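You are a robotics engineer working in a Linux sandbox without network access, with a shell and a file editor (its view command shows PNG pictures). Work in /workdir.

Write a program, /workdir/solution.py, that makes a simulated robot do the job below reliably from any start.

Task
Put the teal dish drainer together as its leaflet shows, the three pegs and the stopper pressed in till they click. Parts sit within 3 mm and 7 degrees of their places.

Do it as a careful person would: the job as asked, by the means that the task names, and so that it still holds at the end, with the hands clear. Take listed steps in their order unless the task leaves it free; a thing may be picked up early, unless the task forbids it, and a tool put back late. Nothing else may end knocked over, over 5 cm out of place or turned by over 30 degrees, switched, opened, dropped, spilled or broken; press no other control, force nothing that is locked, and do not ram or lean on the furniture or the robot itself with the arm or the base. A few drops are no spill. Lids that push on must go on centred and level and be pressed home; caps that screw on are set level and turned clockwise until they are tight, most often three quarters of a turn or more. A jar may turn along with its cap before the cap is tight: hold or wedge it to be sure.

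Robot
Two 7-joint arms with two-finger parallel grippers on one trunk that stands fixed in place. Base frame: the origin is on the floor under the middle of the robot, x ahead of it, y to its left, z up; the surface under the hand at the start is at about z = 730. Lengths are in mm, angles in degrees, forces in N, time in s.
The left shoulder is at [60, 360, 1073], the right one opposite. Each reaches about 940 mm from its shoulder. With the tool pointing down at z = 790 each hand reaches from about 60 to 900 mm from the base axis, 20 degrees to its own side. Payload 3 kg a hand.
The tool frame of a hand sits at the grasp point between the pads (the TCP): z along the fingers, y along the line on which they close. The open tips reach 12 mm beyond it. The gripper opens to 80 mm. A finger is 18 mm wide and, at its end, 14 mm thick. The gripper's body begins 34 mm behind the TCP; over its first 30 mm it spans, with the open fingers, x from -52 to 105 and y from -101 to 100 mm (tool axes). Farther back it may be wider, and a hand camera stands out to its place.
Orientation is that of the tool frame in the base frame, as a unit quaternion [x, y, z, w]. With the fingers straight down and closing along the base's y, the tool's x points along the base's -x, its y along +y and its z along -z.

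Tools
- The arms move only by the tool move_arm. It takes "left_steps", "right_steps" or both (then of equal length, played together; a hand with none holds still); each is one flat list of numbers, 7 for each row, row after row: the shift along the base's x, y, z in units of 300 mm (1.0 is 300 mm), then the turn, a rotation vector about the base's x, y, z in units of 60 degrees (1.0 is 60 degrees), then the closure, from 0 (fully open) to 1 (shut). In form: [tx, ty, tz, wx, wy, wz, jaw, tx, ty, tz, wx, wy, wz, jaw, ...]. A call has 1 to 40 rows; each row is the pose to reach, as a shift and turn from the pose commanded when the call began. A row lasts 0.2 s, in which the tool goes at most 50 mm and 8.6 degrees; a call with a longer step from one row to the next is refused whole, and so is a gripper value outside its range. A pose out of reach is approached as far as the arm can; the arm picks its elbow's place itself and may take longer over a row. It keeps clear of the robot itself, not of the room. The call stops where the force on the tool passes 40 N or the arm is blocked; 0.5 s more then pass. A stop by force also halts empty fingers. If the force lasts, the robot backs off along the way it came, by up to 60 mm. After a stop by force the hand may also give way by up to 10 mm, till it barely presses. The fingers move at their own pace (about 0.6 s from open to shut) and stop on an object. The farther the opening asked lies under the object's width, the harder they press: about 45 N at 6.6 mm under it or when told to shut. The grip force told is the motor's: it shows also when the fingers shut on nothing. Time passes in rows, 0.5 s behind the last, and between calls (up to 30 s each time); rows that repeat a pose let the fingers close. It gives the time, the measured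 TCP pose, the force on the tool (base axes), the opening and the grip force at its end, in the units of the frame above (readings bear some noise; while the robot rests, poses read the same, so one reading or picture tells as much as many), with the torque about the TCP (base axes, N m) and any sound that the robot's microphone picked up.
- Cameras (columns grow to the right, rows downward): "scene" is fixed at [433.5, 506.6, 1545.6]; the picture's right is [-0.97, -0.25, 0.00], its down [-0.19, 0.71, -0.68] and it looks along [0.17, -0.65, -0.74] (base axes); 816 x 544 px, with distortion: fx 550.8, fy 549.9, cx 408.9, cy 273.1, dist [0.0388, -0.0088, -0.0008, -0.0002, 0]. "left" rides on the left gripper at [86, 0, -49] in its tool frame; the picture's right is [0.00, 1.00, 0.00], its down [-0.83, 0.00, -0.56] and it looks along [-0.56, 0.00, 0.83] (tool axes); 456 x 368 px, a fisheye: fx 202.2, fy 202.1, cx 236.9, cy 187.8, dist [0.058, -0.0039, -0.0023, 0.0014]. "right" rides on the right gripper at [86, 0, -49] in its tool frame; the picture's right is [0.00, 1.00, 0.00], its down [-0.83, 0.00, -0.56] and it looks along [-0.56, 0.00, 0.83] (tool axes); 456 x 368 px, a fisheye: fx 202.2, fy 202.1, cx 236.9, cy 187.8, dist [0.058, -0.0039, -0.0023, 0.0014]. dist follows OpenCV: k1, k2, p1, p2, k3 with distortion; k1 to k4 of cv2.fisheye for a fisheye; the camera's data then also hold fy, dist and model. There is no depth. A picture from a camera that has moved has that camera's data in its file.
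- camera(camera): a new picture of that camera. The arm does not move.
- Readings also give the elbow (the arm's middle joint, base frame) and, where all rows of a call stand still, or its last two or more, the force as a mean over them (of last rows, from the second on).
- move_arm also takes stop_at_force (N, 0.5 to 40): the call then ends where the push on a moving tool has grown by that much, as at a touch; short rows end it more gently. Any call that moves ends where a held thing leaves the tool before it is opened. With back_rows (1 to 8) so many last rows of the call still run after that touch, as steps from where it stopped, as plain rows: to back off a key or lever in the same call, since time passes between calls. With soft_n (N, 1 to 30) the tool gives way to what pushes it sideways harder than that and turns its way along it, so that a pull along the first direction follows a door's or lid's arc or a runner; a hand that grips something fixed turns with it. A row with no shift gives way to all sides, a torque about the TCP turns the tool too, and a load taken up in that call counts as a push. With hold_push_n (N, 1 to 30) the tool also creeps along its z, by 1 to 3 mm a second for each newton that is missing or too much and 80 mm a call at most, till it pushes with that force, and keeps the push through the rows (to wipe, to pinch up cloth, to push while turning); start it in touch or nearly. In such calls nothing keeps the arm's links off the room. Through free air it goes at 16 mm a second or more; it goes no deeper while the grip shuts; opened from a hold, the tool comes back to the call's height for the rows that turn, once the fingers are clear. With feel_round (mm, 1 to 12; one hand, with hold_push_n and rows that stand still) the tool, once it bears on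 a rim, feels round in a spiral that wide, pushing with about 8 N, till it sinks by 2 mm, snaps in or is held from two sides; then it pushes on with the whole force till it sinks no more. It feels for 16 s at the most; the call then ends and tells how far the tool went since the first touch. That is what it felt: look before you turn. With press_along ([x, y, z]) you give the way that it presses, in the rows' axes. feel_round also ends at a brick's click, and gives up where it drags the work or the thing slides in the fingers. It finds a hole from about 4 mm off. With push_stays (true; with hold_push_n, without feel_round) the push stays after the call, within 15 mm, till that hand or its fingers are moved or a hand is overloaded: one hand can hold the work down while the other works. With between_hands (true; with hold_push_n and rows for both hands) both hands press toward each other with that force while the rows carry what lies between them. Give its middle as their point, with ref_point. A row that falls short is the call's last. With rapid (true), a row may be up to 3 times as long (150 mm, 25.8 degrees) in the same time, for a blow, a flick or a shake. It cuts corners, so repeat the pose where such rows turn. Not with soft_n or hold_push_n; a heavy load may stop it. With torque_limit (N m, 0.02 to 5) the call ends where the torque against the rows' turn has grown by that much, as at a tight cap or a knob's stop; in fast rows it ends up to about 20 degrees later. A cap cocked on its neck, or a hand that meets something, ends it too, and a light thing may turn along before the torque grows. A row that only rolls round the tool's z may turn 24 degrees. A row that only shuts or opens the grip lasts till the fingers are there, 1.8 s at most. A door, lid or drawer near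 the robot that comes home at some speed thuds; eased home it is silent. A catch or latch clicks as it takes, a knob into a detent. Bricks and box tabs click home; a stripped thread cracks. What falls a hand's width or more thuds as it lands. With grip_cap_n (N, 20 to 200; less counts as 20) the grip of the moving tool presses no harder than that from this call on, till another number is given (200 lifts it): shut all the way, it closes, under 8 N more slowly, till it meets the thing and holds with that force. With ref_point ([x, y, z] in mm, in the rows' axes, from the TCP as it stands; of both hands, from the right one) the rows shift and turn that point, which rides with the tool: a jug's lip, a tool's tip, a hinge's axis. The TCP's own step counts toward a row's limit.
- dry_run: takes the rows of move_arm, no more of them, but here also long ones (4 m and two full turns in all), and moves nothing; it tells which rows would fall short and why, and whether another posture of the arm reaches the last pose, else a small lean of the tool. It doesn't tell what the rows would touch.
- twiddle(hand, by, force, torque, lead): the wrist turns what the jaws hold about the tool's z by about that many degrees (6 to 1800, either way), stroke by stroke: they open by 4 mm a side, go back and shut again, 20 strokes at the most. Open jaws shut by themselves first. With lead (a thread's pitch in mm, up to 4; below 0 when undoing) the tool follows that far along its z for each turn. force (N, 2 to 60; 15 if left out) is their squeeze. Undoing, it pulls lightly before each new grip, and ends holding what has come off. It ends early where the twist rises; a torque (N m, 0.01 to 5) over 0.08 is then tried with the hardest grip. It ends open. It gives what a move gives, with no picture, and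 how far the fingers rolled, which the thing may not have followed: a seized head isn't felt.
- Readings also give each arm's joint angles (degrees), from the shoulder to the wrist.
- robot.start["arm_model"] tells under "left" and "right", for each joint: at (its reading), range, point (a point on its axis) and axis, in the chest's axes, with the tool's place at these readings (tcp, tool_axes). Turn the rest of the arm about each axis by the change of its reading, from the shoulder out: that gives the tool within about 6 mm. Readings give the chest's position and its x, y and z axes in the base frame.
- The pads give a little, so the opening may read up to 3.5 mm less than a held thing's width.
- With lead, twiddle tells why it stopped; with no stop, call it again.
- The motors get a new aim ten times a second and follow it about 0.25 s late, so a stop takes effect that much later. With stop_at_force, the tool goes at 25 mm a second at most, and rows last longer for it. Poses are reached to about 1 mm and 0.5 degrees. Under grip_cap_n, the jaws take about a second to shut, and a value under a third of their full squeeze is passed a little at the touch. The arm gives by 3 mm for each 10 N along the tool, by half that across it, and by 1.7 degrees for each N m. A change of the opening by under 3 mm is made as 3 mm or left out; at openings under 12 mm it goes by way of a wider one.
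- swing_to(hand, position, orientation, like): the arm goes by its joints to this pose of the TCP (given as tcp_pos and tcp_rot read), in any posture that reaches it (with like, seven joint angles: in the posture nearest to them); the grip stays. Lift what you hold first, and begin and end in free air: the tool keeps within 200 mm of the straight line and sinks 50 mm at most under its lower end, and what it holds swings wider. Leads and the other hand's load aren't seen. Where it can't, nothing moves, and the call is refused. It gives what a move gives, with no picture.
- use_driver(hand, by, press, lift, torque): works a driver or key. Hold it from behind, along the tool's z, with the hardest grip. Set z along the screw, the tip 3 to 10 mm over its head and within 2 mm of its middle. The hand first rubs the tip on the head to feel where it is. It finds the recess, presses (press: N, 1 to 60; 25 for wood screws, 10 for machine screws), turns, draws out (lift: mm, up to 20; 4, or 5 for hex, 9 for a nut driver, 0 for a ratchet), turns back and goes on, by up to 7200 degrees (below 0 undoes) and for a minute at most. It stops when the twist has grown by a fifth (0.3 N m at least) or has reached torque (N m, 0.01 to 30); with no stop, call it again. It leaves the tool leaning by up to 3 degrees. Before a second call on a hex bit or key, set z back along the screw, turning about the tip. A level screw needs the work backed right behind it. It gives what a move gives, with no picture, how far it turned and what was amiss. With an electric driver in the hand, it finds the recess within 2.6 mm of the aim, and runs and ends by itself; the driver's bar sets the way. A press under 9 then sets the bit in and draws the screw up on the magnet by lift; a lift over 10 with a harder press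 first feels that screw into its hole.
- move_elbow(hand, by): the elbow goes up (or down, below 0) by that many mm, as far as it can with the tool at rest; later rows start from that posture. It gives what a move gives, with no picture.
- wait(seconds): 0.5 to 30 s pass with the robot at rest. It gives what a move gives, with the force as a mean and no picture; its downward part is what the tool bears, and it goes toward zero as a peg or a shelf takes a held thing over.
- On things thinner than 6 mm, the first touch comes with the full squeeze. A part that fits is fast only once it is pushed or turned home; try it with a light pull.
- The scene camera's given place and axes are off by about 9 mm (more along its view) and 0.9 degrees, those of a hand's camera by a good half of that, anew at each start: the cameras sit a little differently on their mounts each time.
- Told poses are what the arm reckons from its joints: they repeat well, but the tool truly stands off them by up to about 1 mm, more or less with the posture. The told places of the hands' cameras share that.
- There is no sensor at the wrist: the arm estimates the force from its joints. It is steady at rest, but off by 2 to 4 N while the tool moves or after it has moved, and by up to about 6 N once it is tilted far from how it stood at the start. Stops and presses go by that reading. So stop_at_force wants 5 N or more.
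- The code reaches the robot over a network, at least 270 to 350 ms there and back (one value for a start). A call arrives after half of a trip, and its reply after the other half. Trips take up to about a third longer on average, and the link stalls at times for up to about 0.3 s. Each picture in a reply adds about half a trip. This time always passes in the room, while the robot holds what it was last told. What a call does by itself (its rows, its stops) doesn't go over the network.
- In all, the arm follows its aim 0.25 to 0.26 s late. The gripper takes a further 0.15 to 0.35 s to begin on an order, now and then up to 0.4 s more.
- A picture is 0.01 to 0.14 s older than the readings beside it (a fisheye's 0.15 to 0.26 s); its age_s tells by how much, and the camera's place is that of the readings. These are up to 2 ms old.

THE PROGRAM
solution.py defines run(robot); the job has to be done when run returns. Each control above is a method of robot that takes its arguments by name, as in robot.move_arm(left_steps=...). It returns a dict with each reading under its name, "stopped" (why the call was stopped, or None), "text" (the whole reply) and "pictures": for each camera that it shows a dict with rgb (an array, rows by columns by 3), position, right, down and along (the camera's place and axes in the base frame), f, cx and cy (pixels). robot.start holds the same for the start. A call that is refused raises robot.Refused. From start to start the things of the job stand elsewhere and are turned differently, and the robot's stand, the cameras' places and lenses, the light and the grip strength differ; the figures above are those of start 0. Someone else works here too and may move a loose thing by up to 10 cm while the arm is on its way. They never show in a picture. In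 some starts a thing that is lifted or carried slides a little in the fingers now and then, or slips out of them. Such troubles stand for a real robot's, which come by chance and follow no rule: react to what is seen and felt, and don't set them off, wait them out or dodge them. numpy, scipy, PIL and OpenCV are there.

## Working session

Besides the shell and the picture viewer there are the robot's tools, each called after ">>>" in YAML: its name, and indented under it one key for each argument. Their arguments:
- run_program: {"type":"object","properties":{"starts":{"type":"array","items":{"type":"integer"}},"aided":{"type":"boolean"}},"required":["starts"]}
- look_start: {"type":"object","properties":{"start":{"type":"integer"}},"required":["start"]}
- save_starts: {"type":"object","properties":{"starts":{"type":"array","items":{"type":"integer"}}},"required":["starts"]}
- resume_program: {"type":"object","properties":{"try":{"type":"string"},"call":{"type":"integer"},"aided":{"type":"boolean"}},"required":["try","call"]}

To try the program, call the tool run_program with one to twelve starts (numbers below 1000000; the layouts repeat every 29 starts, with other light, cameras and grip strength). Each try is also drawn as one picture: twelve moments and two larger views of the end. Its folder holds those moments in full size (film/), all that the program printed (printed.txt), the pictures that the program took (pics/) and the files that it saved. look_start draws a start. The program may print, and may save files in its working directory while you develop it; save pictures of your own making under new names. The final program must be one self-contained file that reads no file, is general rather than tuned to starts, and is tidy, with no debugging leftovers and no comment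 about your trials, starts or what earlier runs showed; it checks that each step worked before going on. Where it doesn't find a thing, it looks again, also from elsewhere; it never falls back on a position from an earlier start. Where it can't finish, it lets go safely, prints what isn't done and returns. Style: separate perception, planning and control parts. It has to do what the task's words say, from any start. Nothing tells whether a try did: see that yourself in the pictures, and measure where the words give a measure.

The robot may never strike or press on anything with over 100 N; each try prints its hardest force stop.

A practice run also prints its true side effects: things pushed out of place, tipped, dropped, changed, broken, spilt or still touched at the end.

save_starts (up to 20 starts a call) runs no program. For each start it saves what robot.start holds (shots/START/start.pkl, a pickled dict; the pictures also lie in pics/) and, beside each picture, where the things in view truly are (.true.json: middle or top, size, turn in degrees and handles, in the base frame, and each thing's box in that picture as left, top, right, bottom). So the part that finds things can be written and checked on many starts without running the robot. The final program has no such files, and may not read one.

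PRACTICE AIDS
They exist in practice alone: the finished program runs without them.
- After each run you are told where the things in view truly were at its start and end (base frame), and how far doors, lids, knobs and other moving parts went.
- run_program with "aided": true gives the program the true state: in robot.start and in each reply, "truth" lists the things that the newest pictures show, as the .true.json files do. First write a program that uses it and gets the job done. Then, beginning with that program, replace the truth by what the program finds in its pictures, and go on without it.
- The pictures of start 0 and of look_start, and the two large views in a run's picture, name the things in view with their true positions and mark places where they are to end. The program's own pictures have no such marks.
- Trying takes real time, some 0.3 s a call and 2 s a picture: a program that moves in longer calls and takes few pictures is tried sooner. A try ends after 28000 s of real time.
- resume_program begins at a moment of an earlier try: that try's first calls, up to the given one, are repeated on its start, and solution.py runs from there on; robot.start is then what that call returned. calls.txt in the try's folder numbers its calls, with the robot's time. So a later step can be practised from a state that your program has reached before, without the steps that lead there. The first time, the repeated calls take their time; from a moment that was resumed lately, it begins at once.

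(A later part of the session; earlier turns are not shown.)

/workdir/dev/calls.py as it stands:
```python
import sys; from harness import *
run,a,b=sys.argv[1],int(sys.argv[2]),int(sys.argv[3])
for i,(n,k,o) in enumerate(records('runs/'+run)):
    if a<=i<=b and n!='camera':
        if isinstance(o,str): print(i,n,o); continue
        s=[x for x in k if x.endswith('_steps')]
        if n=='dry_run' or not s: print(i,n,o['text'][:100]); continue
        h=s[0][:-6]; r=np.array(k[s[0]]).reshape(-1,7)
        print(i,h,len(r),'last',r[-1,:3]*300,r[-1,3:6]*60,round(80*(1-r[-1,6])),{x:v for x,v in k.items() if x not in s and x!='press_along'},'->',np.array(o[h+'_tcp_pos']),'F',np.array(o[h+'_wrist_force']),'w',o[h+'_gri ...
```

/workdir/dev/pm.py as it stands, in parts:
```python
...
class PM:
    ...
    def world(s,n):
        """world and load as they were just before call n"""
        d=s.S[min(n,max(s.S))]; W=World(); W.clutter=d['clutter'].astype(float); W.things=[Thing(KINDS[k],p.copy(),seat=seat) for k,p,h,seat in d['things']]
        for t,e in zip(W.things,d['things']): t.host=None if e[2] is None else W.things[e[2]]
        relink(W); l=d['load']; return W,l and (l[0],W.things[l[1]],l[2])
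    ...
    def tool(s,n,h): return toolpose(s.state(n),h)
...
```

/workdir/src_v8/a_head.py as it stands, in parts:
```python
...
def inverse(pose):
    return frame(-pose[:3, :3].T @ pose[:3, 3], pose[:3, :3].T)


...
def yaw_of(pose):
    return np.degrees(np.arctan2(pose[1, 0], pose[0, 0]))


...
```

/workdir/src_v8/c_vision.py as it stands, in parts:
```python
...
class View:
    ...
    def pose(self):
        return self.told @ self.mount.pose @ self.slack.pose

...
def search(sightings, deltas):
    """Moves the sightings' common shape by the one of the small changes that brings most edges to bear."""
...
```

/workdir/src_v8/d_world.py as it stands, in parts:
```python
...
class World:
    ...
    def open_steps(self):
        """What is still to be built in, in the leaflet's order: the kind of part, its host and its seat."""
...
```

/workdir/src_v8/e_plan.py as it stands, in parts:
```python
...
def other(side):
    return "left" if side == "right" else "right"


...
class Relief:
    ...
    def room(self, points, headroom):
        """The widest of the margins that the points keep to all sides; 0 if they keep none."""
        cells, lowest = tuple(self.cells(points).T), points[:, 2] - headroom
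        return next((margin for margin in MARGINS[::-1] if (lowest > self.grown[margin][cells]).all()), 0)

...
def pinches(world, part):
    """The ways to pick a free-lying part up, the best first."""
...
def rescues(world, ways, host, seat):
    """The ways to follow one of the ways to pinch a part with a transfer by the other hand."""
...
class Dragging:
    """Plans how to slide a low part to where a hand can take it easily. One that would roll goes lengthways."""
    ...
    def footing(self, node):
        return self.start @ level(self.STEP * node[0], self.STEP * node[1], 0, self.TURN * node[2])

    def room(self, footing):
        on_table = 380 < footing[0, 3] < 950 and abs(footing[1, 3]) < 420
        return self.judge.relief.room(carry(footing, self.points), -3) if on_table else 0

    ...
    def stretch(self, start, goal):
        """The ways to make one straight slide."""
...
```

```bash
cd /workdir && grep -n "plan ('RE" runs/030_start305/dbg.txt | head -3; ./py dev/calls.py 030_start305 186 213 | cut -c1-220; cat dev/crop.py dev/pm.py | head -70
```

```text
49: 185   444s plan ('RESCUE', 'left', (4.9), 46) [-0.   0.   5.5] [155.9 -90.   -0. ]
75: 307   776s plan ('RESCUE', 'right', (4.5), 46) [-0.  -0.   5.5] [166.3  68.9  -0. ]
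101: 404  1046s plan ('RESCUE', 'left', (4.5), 46) [-0.   0.   5.5] [155.9 -90.   -0. ]
186 left 15 last [  53.8 -434.9 -184.4] [  0.1   0.1 -15.1] 46 {} -> [502.8  -5.  864.6] F [0.1 0.9 0. ] w 46.0  
187 left 13 last [  1.2   0.1 -59.1] [-0.1 -0.1 -0.2] 46 {'stop_at_force': 7.0} -> [505.3  -5.2 806.3] F [-1.2 -0.7  1.7] w 46.0  
189 left 7 last [ -1.1   0.6 -28.8] [-0.   0.  -0.3] 46 {'stop_at_force': 7.0} -> [503.9  -4.  777.6] F [-0.8  0.4  1.3] w 46.0  
190 left 8 last [  0.3  -0.6 -30.6] [-0.   0.   0.3] 46 {'stop_at_force': 7.0} -> [503.6  -5.1 749.5] F [-1.5  0.6  1.8] w 46.0  stopped in row 8 (left hand): the force on the tool changed 
191 left 5 last [0. 0. 0.] [0. 0. 0.] 0 {} -> [503.6  -5.2 749.6] F [-1.6  0.5  1.6] w 21.5  
192 left 5 last [ 0.  0. 26.] [0. 0. 0.] 0 {} -> [503.5  -5.2 774.8] F [-0.4  0.1 -0.2] w 21.5  
193 left 22 last [ 12.2  -0.2 189.9] [-46.8  50.7  49. ] 0 {} -> [515.9  -5.3 965.5] F [-1.1  2.5 -1.1] w 21.5  
194 left 7 last [ 4.1 -0.2 34.5] [-23.    4.1  19.1] 0 {} -> [520.4  -5.3 999.5] F [-0.6  0.   0.9] w 21.5  
195 left 2 last [-0.4 -0.2  0.5] [-0.5  0.1  0.2] 0 {} -> [ 519.8   -5.4 1000.6] F [-0.9  0.1  0.9] w 21.5  
196 right 22 last [-14.7 203.5   9.8] [ 64.8 -44.4  43.1] 44 {} -> [ 435.  -225.6 1060.1] F [ 1.7 -1.4  0.2] w 44.0  
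197 right 7 last [85.  64.6 -0.1] [13.2 -0.9  9. ] 44 {} -> [ 520.6 -161.7 1059.5] F [ 2.7 -1.9 -0.2] w 44.0  
198 right 7 last [ -0.6  70.7 -59.5] [ 0.1  0.  -0.2] 44 {} -> [ 519.5  -91.2 1000.3] F [ 2.5 -3.   0.8] w 44.0  
201 right 3 last [-1.   2.6 11.4] [-8.  -0.4 -0.1] 44 {} -> [ 518.5  -88.1 1011.6] F [ 2.9 -2.1 -0.2] w 44.0  
202 right 15 last [ 0.4 68.8 -9.7] [ 0.1 -0.2  0.1] 44 {'stop_at_force': 7.0} -> [ 519.4  -20.2 1002.3] F [ 2.9 -1.6 -0.4] w 44.0  
203 right 5 last [0. 0. 0.] [0. 0. 0.] 0 {} -> [ 519.7  -20.1 1002.2] F [ 4.5 -2.5 -2.1] w 29.8  
204 right 5 last [0. 0. 0.] [0. 0. 0.] 44 {} -> [ 519.3  -19.7 1002.2] F [ 1.5 -2.5 -0.4] w 43.8  
205 right 22 last [ -69.3 -410.3   47.8] [-73.3  43.1 -49.1] 44 {} -> [ 449.8 -429.9 1049.8] F [ 0.5 -0.3  0.4] w 43.8  
206 left 22 last [-66.5 415.3  47.5] [ 78.3 -42.6 -45.7] 0 {} -> [ 452.7  409.7 1046.6] F [-0.4  1.   0.4] w 21.5  
207 left 2 last [-2.7 20.3  3.4] [ 1.9 -3.8 -2.9] 0 {} -> [ 451.1  429.7 1050.8] F [0.4 0.  1.4] w 21.5  
208 dry_run every row is in reach
209 left 22 last [ -31.5 -541.6 -187.8] [  0.    0.1 -15.1] 0 {} -> [ 419.4 -111.9  862.8] F [-0.5  2.   1.6] w 21.5  
210 left 1 last [0.2 0.  0.2] [-0.  -0.2 -0.1] 0 {} -> [ 419.2 -111.9  862.6] F [-0.7  1.5  1.3] w 21.5  
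211 left 22 last [  0.4   0.  -87. ] [0.  0.3 0.3] 0 {'stop_at_force': 7.0} -> [ 420.2 -111.6  775.8] F [-0.8 -0.6  1.4] w 21.5  
212 left 10 last [ -0.6  -0.3 -35.8] [-0.  -0.2 -0.2] 0 {'stop_at_force': 7.0} -> [ 419.6 -112.1  742.3] F [-0.7 -1.2  1.4] w 21.5  stopped in row 10 (left hand): the force on the tool passed 
213 left 8 last [0. 0. 0.] [0. 0. 0.] 0 {'hold_push_n': 2} -> [ 419.6 -112.2  742.3] F [-0.7 -1.2  1.4] w 21.5  
"""crop.py RUN x y z half_mm calls... : raw crops round a point, with the overlay beside"""
from pm import *
P=PM(sys.argv[1]); c=np.array(list(map(float,sys.argv[2:5]))); half=float(sys.argv[5]); ns=[]; T=int(__import__('os').environ.get('T',170))
for a in sys.argv[6:]: ns+=P.looks(*map(int,a.split('-'))) if '-' in a else [int(a)]
out=[]
for n in ns:
    v=P.view(n); q=v.project(c[None])[0]; r=max(6,half*202/np.linalg.norm(v.eye-c))
    if not v.sees(c[None])[0] or r<float(__import__('os').environ.get('MINR',0)): continue
    M=np.array([[T/2/r,0,T/2-q[0]*T/2/r],[0,T/2/r,T/2-q[1]*T/2/r]]); im=cv2.warpAffine(v.picture['rgb'],M,(T,T),flags=cv2.INTER_CUBIC)[::-1,::-1,::-1]
    im=(255*(im/255.)**float(__import__('os').environ.get('G',.7))).astype(np.uint8).copy(); cv2.putText(im,f'{n}{v.side[0]}',(2,14),0,.5,(0,255,255),1); out.append(im)
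cv2.imwrite('/workdir/v/pm.png',tile(out,1200))
"""post-mortem: state and views at any call of a recorded run"""
from tools import *
import harness, drainer, glob
class PM:
    def __init__(s,run):
        s.run=run=glob.glob('/workdir/runs/'+run+'*')[0]; s.L=list(harness.records(run)); s.S={}; f=open(run+'/snap.pkl','rb'); c=None
        while True:
            try: d=pickle.load(f)
            except EOFError: break
            c=d['clutter']=c if d['clutter'] is None else d['clutter']; s.S[d['n']]=d
        drainer.DEBUG=harness.Log(sys.stdout)
    def world(s,n):
        """world and load as they were just before call n"""
        d=s.S[min(n,max(s.S))]; W=World(); W.clutter=d['clutter'].astype(float); W.things=[Thing(KINDS[k],p.copy(),seat=seat) for k,p,h,seat in d['things']]
        for t,e in zip(W.things,d['things']): t.host=None if e[2] is None else W.things[e[2]]
        relink(W); l=d['load']; return W,l and (l[0],W.things[l[1]],l[2])
    def state(s,n):
        while isinstance(s.L[n][2],str) or s.L[n][0] in('dry_run','camera'): n-=1
        return s.L[n][2]
    def tool(s,n,h): return toolpose(s.state(n),h)
    def view(s,n):
        name,kw,o=s.L[n]; h=kw['camera']; p=o['pictures'][h]; st=s.state(n)
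        v=View(dict(p,rgb=cv2.imdecode(p['rgb'],1)),Estimate(s.S[max(s.S)]['mounts'][h]),[(hand_shape(round(st[k+'_grip_width']),k==h),toolpose(st,k)) for k in SIDES]); v.side=h; return v
    def looks(s,a=0,b=1e9): return [i for i,r in enumerate(s.L) if r[0]=='camera' and a<=i<=b]
    def overlay(s,n,sc=4,what='load',at=None,pad=40):
        v=s.view(n); m=n+1
        while m<len(s.L) and s.L[m][0]=='camera': m+=1
        W,l=s.world(at or m); S=[]; held=[(l[1].kind.shape,s.tool(n,l[0])@inverse(l[2]))] if l else []
        if l: S.append(Sighting(v,held[0][0],Estimate(held[0][1]),W.bodies(),hand_margin=.7))
        if what=='load' and l:
            q=(S[0].project()[0]+.5)*sc if len(S[0].points) else np.array([[200*sc,200*sc]])
        S+=[Sighting(v,t.kind.shape,Estimate(t.pose),W.bodies([t])+held) for t in W.things if not t.missing]
        im=show(v,S,sc,False)[::-1,::-1]
        if what!='all':
            if not(what=='load' and l): q=np.vstack([(v.project(carry(t.pose,t.kind.shape.corners))+.5)*sc for t in W.things if t.kind.name==what and not t.missing])
            a=np.maximum(q.min(0)-pad,0).astype(int); b=(q.max(0)+pad).astype(int); im=im[a[1]:b[1],a[0]:b[0]]
        im=im[::-1,::-1].copy() if im.size else np.zeros((20,40,3),np.uint8); cv2.putText(im,f'{n}{v.side[0]}',(2,14),0,.5,(0,255,255),1); return im
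if __name__=='__main__':
    P=PM(sys.argv[1]); what,sc=sys.argv[2],float(sys.argv[3]); ns=[]
    for a in sys.argv[4:]: ns+=P.looks(*map(int,a.split('-'))) if '-' in a else [int(a)]
    cv2.imwrite('/workdir/v/pm.png',tile([P.overlay(n,sc,what) for n in ns],1400))
```

```bash
cd /workdir && cat > /tmp/t1.py <<'EOF'
from pm import *
import glob
for run in sorted(glob.glob('/workdir/runs/028_start3*'))+['/workdir/runs/030_start305']:
    P=PM(run.split('/')[-1])
    for l in open(run+'/dbg.txt'):
        if 'NOTE meet' in l:
            n=int(l.split()[0])
            for m in range(n,n+6):
                k=P.L[m][1]; s=[x for x in k if x.endswith('_steps')]
                if s and k[s[0]][-1]==1:
                    h=s[0][:-6]; rel=inverse(P.tool(m,other(h)))@P.tool(m,h); o=P.L[m][2]
                    print(run[-12:],m,h,rel[:3,3].round(1),'y axis',rel[:3,1].round(2),'z',rel[:3,2].round(2),o[h+'_grip_width'],o[other(h)+'_grip_width']); break
EOF
./py /tmp/t1.py
```

```text
028_start304 314 right [-8.2  0.5  6.1] y axis [-0.3 -0.  -0.9] z [ 0.9 -0.1 -0.3] 22.0 22.0
030_start305 203 right [ 1.4 -1.4 14.4] y axis [ 0.9  0.5 -0.1] z [-0.1  0.1 -1. ] 29.8 21.0
030_start305 325 left [ 0.3  0.4 14.5] y axis [-0.9  0.5  0.1] z [-0.1 -0.  -1. ] 30.0 21.5
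030_start305 424 right [ 1.2 -0.9 13.7] y axis [ 0.9  0.5 -0.1] z [-0.1  0.  -1. ] 29.5 21.2
030_start305 589 right [ 1.1 -1.  13.6] y axis [ 0.9  0.5 -0.1] z [-0.1 -0.  -1. ] 29.8 21.2
030_start305 756 right [ 2.1 -1.6 13.9] y axis [ 0.9  0.5 -0.1] z [-0.1 -0.  -1. ] 30.2 21.2
030_start305 853 right [ 1.  -0.6 13.1] y axis [ 0.9  0.5 -0.1] z [-0.1 -0.  -1. ] 29.8 21.0
```

```bash
cd /workdir && cat dev/joints.py; ./py dev/joints.py 030_start305 835 861 | cut -c1-200; ./py dev/joints.py 030_start318 985 1012 | cut -c1-200; python3 dev/summ.py 030 318 | sed 's/.*DROPPED peg/DROPPED peg/' | cut -c1-1800
```

```text
import sys; from harness import *
run,a,b=sys.argv[1],int(sys.argv[2]),int(sys.argv[3])
for i,(n,k,o) in enumerate(records('runs/'+run)):
    if a<=i<=b and n=='move_arm' and not isinstance(o,str):
        s=[x for x in k if x.endswith('_steps')]; h=s[0][:-6]; r=np.array(k[s[0]]).reshape(-1,7)
        print(i,h[0],len(r),(r[-1,:3]*300).round().astype(int),(r[-1,3:6]*60).round().astype(int),'->',np.round(o[h+'_tcp_pos']).astype(int),np.round(o[h+'_joint angles']).astype(int),'w',round(o[h+'_grip_width']),o['text'][o['text'].find('short')-20:][:110] if 'short' in o['text'] else '')
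836 l 17 [ -31 -541 -192] [ 0  0 15] -> [ 418 -111  857] [ 27  28  26 118 -19  38  80] w 46 
837 l 13 [  1   0 -59] [0 0 0] -> [ 419 -111  798] [ 31  35  21 116 -23  33  83] w 46 
839 l 7 [  1   1 -28] [0 0 0] -> [ 421 -110  770] [ 32  39  19 115 -24  30  84] w 46 
840 l 8 [ -1   0 -30] [0 0 0] -> [ 420 -110  742] [ 34  42  17 114 -26  28  85] w 46 
841 l 5 [0 0 0] [0 0 0] -> [ 420 -111  743] [ 34  42  17 114 -26  28  85] w 22 
842 l 5 [ 0  0 26] [0 0 0] -> [ 420 -111  768] [ 33  39  19 115 -24  30  84] w 22 
843 l 22 [ 90  94 218] [-74  35  33] -> [509 -16 987] [-43  42  74 130  77  38   7] w 22 
844 l 3 [11 10 13] [-10   0   5] -> [ 520   -6 1000] [-47  49  75 130  84  40  -3] w 22 
845 l 2 [0 1 0] [0 0 0] -> [ 520   -5 1000] [-47  48  75 130  84  40  -3] w 22 
846 r 22 [ 66 256  10] [ 75 -47  46] -> [ 518 -174 1060] [  71    1  -73  140   89   87 -111] w 44 
847 r 2 [ 3 13  0] [4 0 3] -> [ 519 -161 1060] [  70   13  -73  138   95  101 -112] w 44 
848 r 7 [  1  70 -60] [0 0 0] -> [ 520  -90 1000] [  67   25  -60  137  108  103 -116] w 44 
851 r 2 [-3  2  4] [-3  1 -3] -> [ 517  -89 1004] [  71   20  -63  140  108   96 -115] w 44 
852 r 16 [ 3 70 -3] [0 0 0] -> [ 520  -18 1001] [  75   22  -58  136  117   91 -114] w 44 
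853 r 5 [0 0 0] [0 0 0] -> [ 520  -18 1001] [  75   22  -58  136  117   90 -113] w 30 
854 r 5 [0 0 0] [0 0 0] -> [ 520  -18 1001] [  75   22  -58  136  117   90 -113] w 44 
855 r 22 [ -70 -412   49] [-77  47 -45] -> [ 450 -430 1050] [ -4 -26  -6 148  -4  57  -7] w 44 
856 r 1 [0 0 0] [0 0 0] -> [ 450 -430 1050] [ -4 -25  -6 148  -3  58  -8] w 44 
857 l 22 [-67 415  48] [ 78 -43 -46] -> [ 454  409 1048] [-133   36  129  144  -27   68   18] w 22 
858 l 2 [-4 21  2] [ 2 -4 -3] -> [ 450  431 1051] [-136   40  130  146  -33   66   16] w 22 
985 r 22 [ -1   0 -87] [0 0 0] -> [472 -76 780] [ 25  26   8 136 -10  20  34] w 49 
986 r 10 [ -1  -1 -36] [0 0 0] -> [471 -77 746] [ 27  31   6 134 -11  16  35] w 49 
987 r 8 [0 0 0] [0 0 0] -> [472 -77 746] [ 27  31   6 134 -11  16  35] w 49 
988 r 5 [0 0 0] [0 0 0] -> [471 -77 744] [ 27  31   6 134 -12  15  35] w 60 
989 r 9 [ 0  0 74] [0 0 0] -> [471 -77 819] [ 24  19  10 137  -8  24  32] w 60 
990 r 14 [ -21 -353  231] [ 0  0 -8] -> [ 450 -430 1050] [  1 -26 -11 148  -6  58  -6] w 60 
994 l 16 [ -10 -511 -186] [0 0 8] -> [440 -81 863] [ 25  25  24 120 -17  38  69] w 72 
995 l 13 [  0   0 -60] [0 0 0] -> [441 -82 804] [ 28  33  20 119 -21  32  71] w 72 
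997 l 7 [ -1   2 -28] [0 0 4] -> [440 -80 776] [ 30  36  18 118 -22  29  75] w 72 
998 l 9 [  0   0 -36] [0 0 0] -> [440 -80 742] [ 32  41  16 116 -24  26  76] w 72 
999 l 5 [0 0 0] [0 0 0] -> [440 -80 742] [ 32  41  16 116 -23  26  76] w 62 
1000 l 5 [0 0 0] [0 0 0] -> [440 -80 742] [ 32  41  16 116 -23  26  76] w 49 
1001 l 5 [ 0  0 26] [0 0 0] -> [440 -80 768] [ 30  37  17 118 -22  28  75] w 49 
1002 l 22 [ 72  51 247] [-22 -32 -88] -> [ 511  -30 1016] [-39  19  79 132  16  18 -59] w 49 
1003 l 3 [ 9  7 18] [ -4   0 -11] -> [ 520  -22 1034] [-46  27  84 129  13  25 -69] w 49 
1004 l 2 [0 0 0] [0 0 0] -> [ 520  -23 1033] [-45  27  84 129  13  26 -69] w 49 
1005 r 11 [ 70 285 129] [39  0  0] -> [ 520 -145 1179] [ 21 -16  -7 126  40  65  -2] w 24 
1006 r 6 [  0  44 -55] [0 0 0] -> [ 520 -101 1124] [ 24 -12  -4 130  45  56  -4] w 24 
1009 r 12 [ -70 -329  -74] [-39   0   0] -> [ 450 -430 1050] [  0 -26 -10 148  -5  58  -6] w 24 
1010 l 21 [-70 454  17] [31 30 87] -> [ 450  431 1050] [-139   37  132  146  -30   64   14] w 49 
DROPPED peg at [ 803.4 -140.9  923.5] @451 PRINT Looking again, as it was dropped for a test. @548 NOTE find peg [0.08, 0.03, 0.63] [ 755.6 -127.7  761.1] [-79.3 -65.6  29.7] |551 RES r4.6 @558 PRINT Looking again, as the fingers did not close on the peg. @663 NOTE find peg [0.09, 0.11, 0.07, 0.07, 0.09, 0.08, 0.62] [ 756.3 -126.9  761.8] [-75.3 -70 |666 RES r3.2 @681 NOTE meet (0.6, 0.55) [ 7.6 -1.8  4.8] [-1.  -4.3 -0.3] @697 base 0.76 [-2.1 -0.3 -0. ] t2.4 p2.2 placed 0.73 peg [-0.9 0.9 2.1] [ 0. 0.4 -0. ] |712 peg r3.9 t1.9 p1.7 |737 peg r4.2 t2.0 p1.8 |762 bru r6.4 t0.0 p-0.2 |789 cut r2.6 t0.0 p-0.1 |814 par r2.9 @822 heard thud @823 NOTE DROPPED partition at [ 688.9 -203.5  931.8] @823 PRINT Looking again, as it was dropped for a test. @899 NOTE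 find partition [0.2] [ 823.5 -182.6  774.3] [-117.3  -40.8   98.8] @899 PRINT Looking again, as no partition is to be seen. @974 NOTE find partition [0.77] [ 714.  -200.1  731.5] [-63.4  55.4 -68.4] |975 REL r2.0 |993 RES l3.5 @996 partition 0.43 [ 0.5 -0.6 -0. ] @999 STOP stopped in row 1 (left hand): the force on the tool passed its limit at 40 N (the rea @1008 NOTE meet (0.38, 0.33) [-0.8 -1.4 -2.5] [-5.5  2.1 -4.4] @1008 PRINT Looking again, as the partition does not lie in the left hand as it should. @1011 REFUSED swing_to it found no way there; nothing moved @1011 PRINT Looking again, as it found no way there; nothing moved. @1012 REFUSED swing_to it found no way there; nothing moved @1012 PRINT Looking again, as it found no way there; nothing moved. @1013 REFUSED swing_to it found no way there; nothing moved @1013 PRINT Looking again, as it found no way there; nothing moved. @1014 REFUSED swing_to it found no way there; nothing moved @1014 PRINT Looking again, as it found no way there; nothing moved. @1015 REFUSED 
```

```bash
cd /workdir && python3 dev/summ.py 030 315 | sed 's/.*DROPPED div/DROPPED div/' | cut -c1-1300; python3 dev/summ.py 030 316 | sed 's/.*DROPPED par/DROPPED par/' | cut -c1-700; MINR=25 T=230 ./py dev/crop.py 030_start316 681 -202 740 80 600-640; cp v/pm.png v/a.png; MINR=30 T=230 ./py dev/crop.py 030_start315 610 170 750 100 410-453; cp v/pm.png v/b.png; python3 -c "
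import cv2,numpy as np
a,b=cv2.imread('v/a.png'),cv2.imread('v/b.png'); print(a.shape,b.shape); w=min(a.shape[1],b.shape[1]); cv2.imwrite('v/pm.png',np.vstack([a[:230,:w],b[:230,:w]]))"
```

```text
DROPPED divider at [637.9  99.7 925.1] @142 PRINT Looking again, as it was dropped for a test. @264 NOTE find divider [0.15, 0.08, 0.08, 0.04, 0.74] [603.2 131.4 732.2] [  7.2  96.4 143.4] |265 div l3.4 t-0.4 p-0.5 |291 div l3.4 @293 divider block 0.53 [-0.2 1.3 0. ] t-0.7 p-1.0 |317 DRA l1.2 @320 divider 0.4 [-3.2 -0.4 -0. ] @320 PRINT Looking again, as the divider is not where it was. @427 NOTE find divider [0.7] [603.9 131.7 732.5] [  7.5 105.2 137.8] |428 div l3.8 t-0.4 p-0.6 @453 PRINT Looking again, as no hand can get at the divider. @558 NOTE find divider [0.73] [604.3 131.5 732.5] [-73.9   5.2  -6.9] @558 PRINT Looking again, as no hand can get at the divider. @663 NOTE find divider [0.2, 0.69] [604.3 131.4 732.5] [  7.5 105.2 137.8] @663 PRINT Looking again, as no hand can get at the divider. @768 NOTE find divider [0.7] [604.5 131.7 732.5] [  7.4 104.8 138.2] @768 PRINT Looking again, as no hand can get at the divider. @872 NOTE find divider [0.04, 0.73] [604.3 131.4 732.5] [-74.1   5.3  -7. ] @872 PRINT Looking again, as no hand can get at the divider. @977 NOTE find divider [0.7] [604.  131.3 732.5] [-73.9   5.3  -7. ] @977 PRINT Looking again, as no hand can get at the divider. @1082 NOTE find divider [0.68] [603.9 131.5 732.5] [-74.5   5.2  -6.9] @1082 PRINT Looking

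DROPPED partition at [697.8 -52.6 911.3] @566 PRINT Looking again, as it was dropped for a test. @640 NOTE find partition [0.47] [ 664.8 -249.3  741.9] [ -7.8 109.9 102.8] @640 PRINT Looking again, as no hand can get at the partition. @702 NOTE find partition [0.05, 0.73] [ 666.9 -249.4  734.4] [  9.9 116.5 114.5] @702 PRINT Looking again, as no hand can get at the partition. @754 NOTE find partition [0.03, 0.73] [ 667.4 -249.4  734.3] [  9.8 116.8 114.9] @754 PRINT Looking again, as no hand can get at the partition. @807 NOTE find partition [0.75] [ 666.8 -249.1  734.6] [  9.4 116.4 114.3] @807 PRINT Looking again, as no hand can get at the partition. @870 NOTE find partition [0.74] [ 666.8

(690, 1200, 3) (460, 1200, 3)
```

View /workdir/v/pm.png

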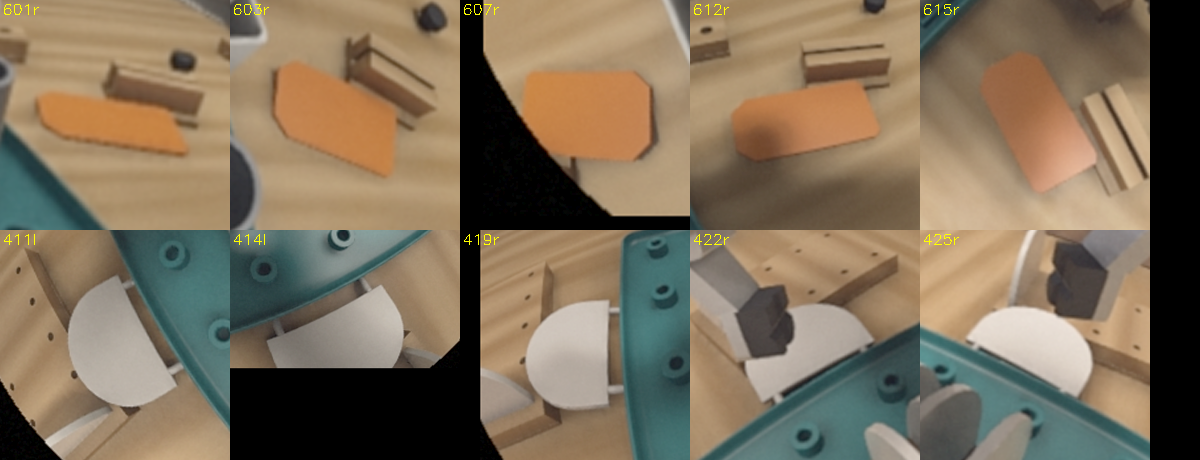

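```bash
cd /workdir && cat > /tmp/t2.py <<'EOF'
from pm import *
import time
for run,n,kind in (('030_start316',755,PARTITION),('030_start315',664,DIVIDER)):
    P=PM(run); W,_=P.world(n)
    part=[t for t in W.all(kind) if t.stray][0]
    print(part.pose.round(2), part.top)
    ways=pinches(W,part); print(len(ways),[(w.side,round(w.cost,1),w.opening,w.grip[:3,3].round()) for w in ways[:6]])
    k,host,seat=W.open_steps()[0]; seat=[s for kk,h,s in W.open_steps() if kk is kind][0]; host=[h for kk,h,s in W.open_steps() if kk is kind][0]
    t=time.time(); print('rescues',len(list(itertools.islice(rescues(W,ways,host,seat),10))),time.time()-t)
    d=Dragging(W,part); print('drag room',d.room(d.start),d.size,d.search()[0],[ (m,len(list(d.stretch(d.start,d.footing(m)))), d.room(d.footing(m))) for m in d.moves])
    c=W.clutter; ij=np.argwhere(c>0); xy=np.column_stack([AREA_X[ij[:,0]],AREA_Y[ij[:,1]]]); near=np.linalg.norm(xy-part.pose[:2,3],axis=1)<130
    print('clutter near',near.sum(),xy[near].mean(0) if near.any() else '',c[tuple(ij[near].T)].max(initial=0))
    print([(t.kind.name,t.pose[:2,3].round(),round(yaw_of(t.pose))) for t in W.things if t.host is None and not t.missing])
EOF
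export OMP_NUM_THREADS=1; ./py /tmp/t2.py
```

```text
[[  -0.9   -0.1    0.3  667.4]
 [   0.3    0.     1.  -249.4]
 [  -0.1    1.    -0.   734.3]
 [   0.     0.     0.     1. ]] 738.6083586408911
0 []
rescues 0 0.06333374977111816
drag room 2 (np.float64(50.000001753573095), np.float64(7.107693119899729)) inf [((-1, -1, 0), 0, 0), ((-1, 0, 0), 81, 2), ((-1, 1, 0), 84, 13), ((0, -1, 0), 0, 0), ((0, 1, 0), 78, 13), ((1, -1, 0), 0, 0), ((1, 0, 0), 45, 4), ((1, 1, 0), 39, 13), ((0, 0, -1), 19, 8), ((0, 0, 1), 0, 0)]
clutter near 0  0.0
[('base', array([628.,  40.]), -83), ('divider block', array([645., 306.]), -76), ('slotted block', array([ 709., -256.]), 69), ('partition', array([ 667., -249.]), 164), ('peg block', array([ 807., -127.]), 77), ('stopper', array([ 770., -337.]), 0), ('leaflet', array([884.,  -1.]), -88)]
[[ -1.   -0.    0.1 604.3]
 [  0.1  -0.3   0.9 131.4]
 [  0.    1.    0.3 732.5]
 [  0.    0.    0.    1. ]] 757.2507192775807
0 []
rescues 0 0.05809140205383301
drag room 0 (np.float64(52.000152949563976), np.float64(19.150101899404117)) inf [((-1, -1, 0), 0, 0), ((-1, 0, 0), 0, 0), ((-1, 1, 0), 0, 0), ((0, -1, 0), 0, 0), ((0, 1, 0), 0, 0), ((1, -1, 0), 0, 0), ((1, 0, 0), 0, 0), ((1, 1, 0), 0, 0), ((0, 0, -1), 0, 0), ((0, 0, 1), 0, 0)]
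clutter near 0  0.0
[('base', array([581.,  28.]), 172), ('cutlery cup', array([ 495., -220.]), 20), ('brush pot', array([ 620., -261.]), 0), ('divider block', array([653., 261.]), 92), ('divider', array([604., 131.]), 172), ('slotted block', array([ 774., -336.]), -121), ('peg block', array([ 722., -192.]), 113), ('stopper', array([ 874., -274.]), 0), ('leaflet', array([881., -13.]), -90)]
```

```bash
cd /workdir && grep -h -B4 "divider is not where" runs/030_start31[157]/dbg.txt | cut -c1-170 | grep -v "cands\|embed"; grep -h "track \(divider\|partition\|peg\|stopper\|cutlery cup\|rail\) " runs/030_start3*/dbg.txt | awk '{print $4,$5,$6}' | sed 's/\[.*//' | sort | uniq -c | awk '$3<0.55 || $4<0.55 && $2=="cutlery"' | tr '\n' ';'; ./py dev/pm.py 030_start318 load 4 1007 1008
```

```text
 423  1038s track divider 0.66 [-0.2 -0.1 -0. ] [0.  0.  0.2]
 438  1076s DRY left hand would fall short: row 39, 40 (row 39: joint 5, 6 at its end (1 is at the shoulder); short by 48.0 mm and 1.0 degrees; another posture of the arm
 441  1076s plan ('RESCUE', 'right', (5.7), 28) [-40.   0.   4.] [ 74.6 -74.6  65.7]
 445  1089s track divider 0.25 [ 1.5 -3.   0. ] [-0.   0.  -0.1]
 445  1089s PRINT Looking again, as the divider is not where it was.
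--
 316   774s track base 0.76 [-0.1 -0.   0. ] [-0. -0.  0.]
 316   774s placed 0.74 div [ 0.1 -0.1 -0.5] [ 0.3  0.  -0.2]
 317   774s plan ('DRAG', 'left', (1.2), 56.0, array([632., 186.])) [-0.  -0.  36.7] [ 0. -0. 90.]
 320   791s track divider 0.4 [-3.2 -0.4 -0. ] [ 0.  -0.   3.7]
 320   791s PRINT Looking again, as the divider is not where it was.
--
 258   644s plan ('RELOCATE', 'left', (8.2)) [-40.7   0.   27.7] [  69.4   -0.  -166.1]
 261   682s track divider 0.8 [-0.9 -0.6  0. ] [-0.   0.  -0.1]
 275   724s plan ('divider', 'left', (3.0)) [ 0.   0.  72.5] [0. 0. 0.]
 277   730s track divider 0.26 [ 1.   0.7 -0. ] [-0.   0.   2.2]
 277   730s PRINT Looking again, as the divider is not where it was.
      1 divider 0.25 ;      1 divider 0.26 ;      1 divider 0.4 ;      1 partition 0.43 ;
```

View /workdir/v/pm.png

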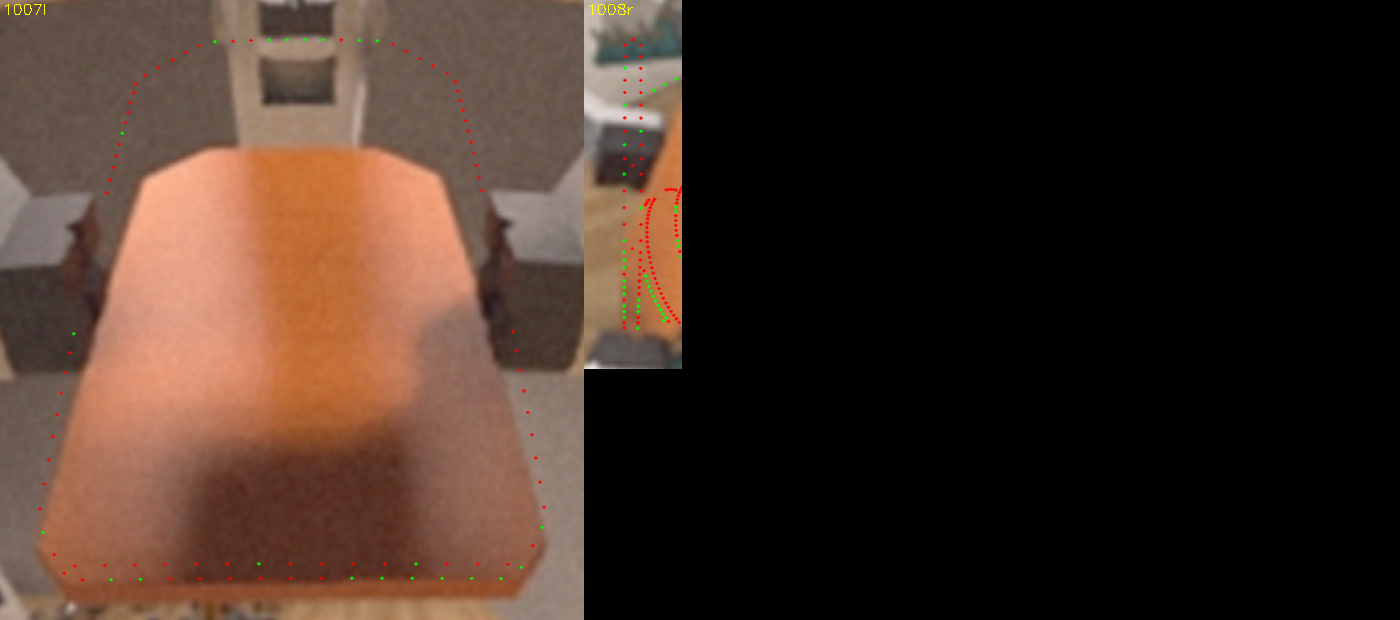

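```bash
cd /workdir && ./py dev/calls.py 030_start318 976 1001 | cut -c1-230 | grep -v dry_run
```

```text
976 right 14 last [ 334.3  240.4 -186.4] [0.2 0.  7.8] 72 {} -> [ 782.9 -189.5  863.2] F [ 0.2 -1.4 -1.6] w 72.1  
977 right 13 last [  0.9  -1.2 -59.6] [-0.3 -0.3 -0. ] 72 {'stop_at_force': 7.0} -> [ 784.8 -191.4  804.2] F [-0.2 -1.2 -2.4] w 72.1  
979 right 7 last [ -1.2   1.1 -28.6] [0.2 0.  0.3] 72 {'stop_at_force': 7.0} -> [ 783.5 -190.6  775.3] F [ 0.4 -1.5 -0.8] w 72.1  
980 right 7 last [  0.1   0.3 -28.4] [-0.2  0.2 -0.2] 72 {'stop_at_force': 7.0} -> [ 783.9 -190.4  747.1] F [-0.6 -3.1 -1.7] w 72.1  
981 right 5 last [0. 0. 0.] [0. 0. 0.] 0 {} -> [ 783.9 -190.4  747.2] F [-0.7 -3.1 -1.5] w 49.1  
982 right 5 last [ 0.  0. 26.] [0. 0. 0.] 0 {} -> [ 783.9 -190.2  772.9] F [ 1.2 -2.6 -2.9] w 49.1  
984 right 18 last [-312.3  113.2   94.2] [-0.  0. -0.] 0 {} -> [472.1 -76.8 867.1] F [-0.8 -1.7 -1.5] w 49.1  
985 right 22 last [ -0.5  -0.2 -87.3] [-0.   0.  -0.1] 0 {'stop_at_force': 7.0} -> [472.1 -76.4 780.3] F [-0.1 -2.1 -0.5] w 49.1  
986 right 10 last [ -0.5  -0.6 -36.2] [0.1 0.  0.5] 0 {'stop_at_force': 7.0} -> [471.3 -77.  745.5] F [ 0.  -2.6  2.6] w 48.9  
987 right 8 last [0. 0. 0.] [0. 0. 0.] 0 {'hold_push_n': 2} -> [471.7 -76.8 745.6] F [ 0.1 -2.3  1.8] w 48.9  
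988 right 5 last [0. 0. 0.] [0. 0. 0.] 60 {} -> [470.8 -77.  744.5] F [-0.2 -2.4 -0.5] w 59.9  
989 right 9 last [ 0.   0.  74.1] [0. 0. 0.] 60 {} -> [470.8 -77.1 818.9] F [ 0.3 -3.  -1.8] w 59.9  
990 right 14 last [ -20.8 -352.9  231.1] [ 0.  -0.  -8.1] 60 {} -> [ 449.6 -429.8 1049.9] F [ 0.7 -1.2 -2.7] w 59.9  
994 left 16 last [  -9.6 -510.8 -186.3] [-0.   0.2  7.8] 72 {} -> [440.  -80.9 863.4] F [-0.9 -0.3 -3. ] w 72.1  
995 left 13 last [  0.3  -0.4 -59.8] [-0.  -0.  -0.2] 72 {'stop_at_force': 7.0} -> [440.6 -81.5 803.5] F [ 1.2  1.5 -1.1] w 72.1  
997 left 7 last [ -1.2   1.9 -27.9] [-0.  -0.   3.8] 72 {'stop_at_force': 7.0} -> [439.5 -79.5 775.9] F [-2.5 -0.1 -1.1] w 72.1  
998 left 9 last [ -0.1  -0.1 -35.7] [-0. -0. -0.] 72 {'stop_at_force': 7.0} -> [439.5 -79.6 742. ] F [-2.2  0.5  0.5] w 71.8  
999 left 5 last [0. 0. 0.] [0. 0. 0.] 0 {} -> [440.  -79.8 742.1] F [0.6 0.9 0.6] w 62.1  stopped in row 1 (left hand): the force on the tool passed i
1000 left 5 last [0. 0. 0.] [0. 0. 0.] 0 {} -> [439.6 -79.8 742.2] F [ 1.1  0.9 -0.6] w 48.9  
1001 left 5 last [ 0.  0. 26.] [0. 0. 0.] 0 {} -> [439.7 -79.6 767.9] F [-1.2 -0.2 -2.9] w 48.9  
```

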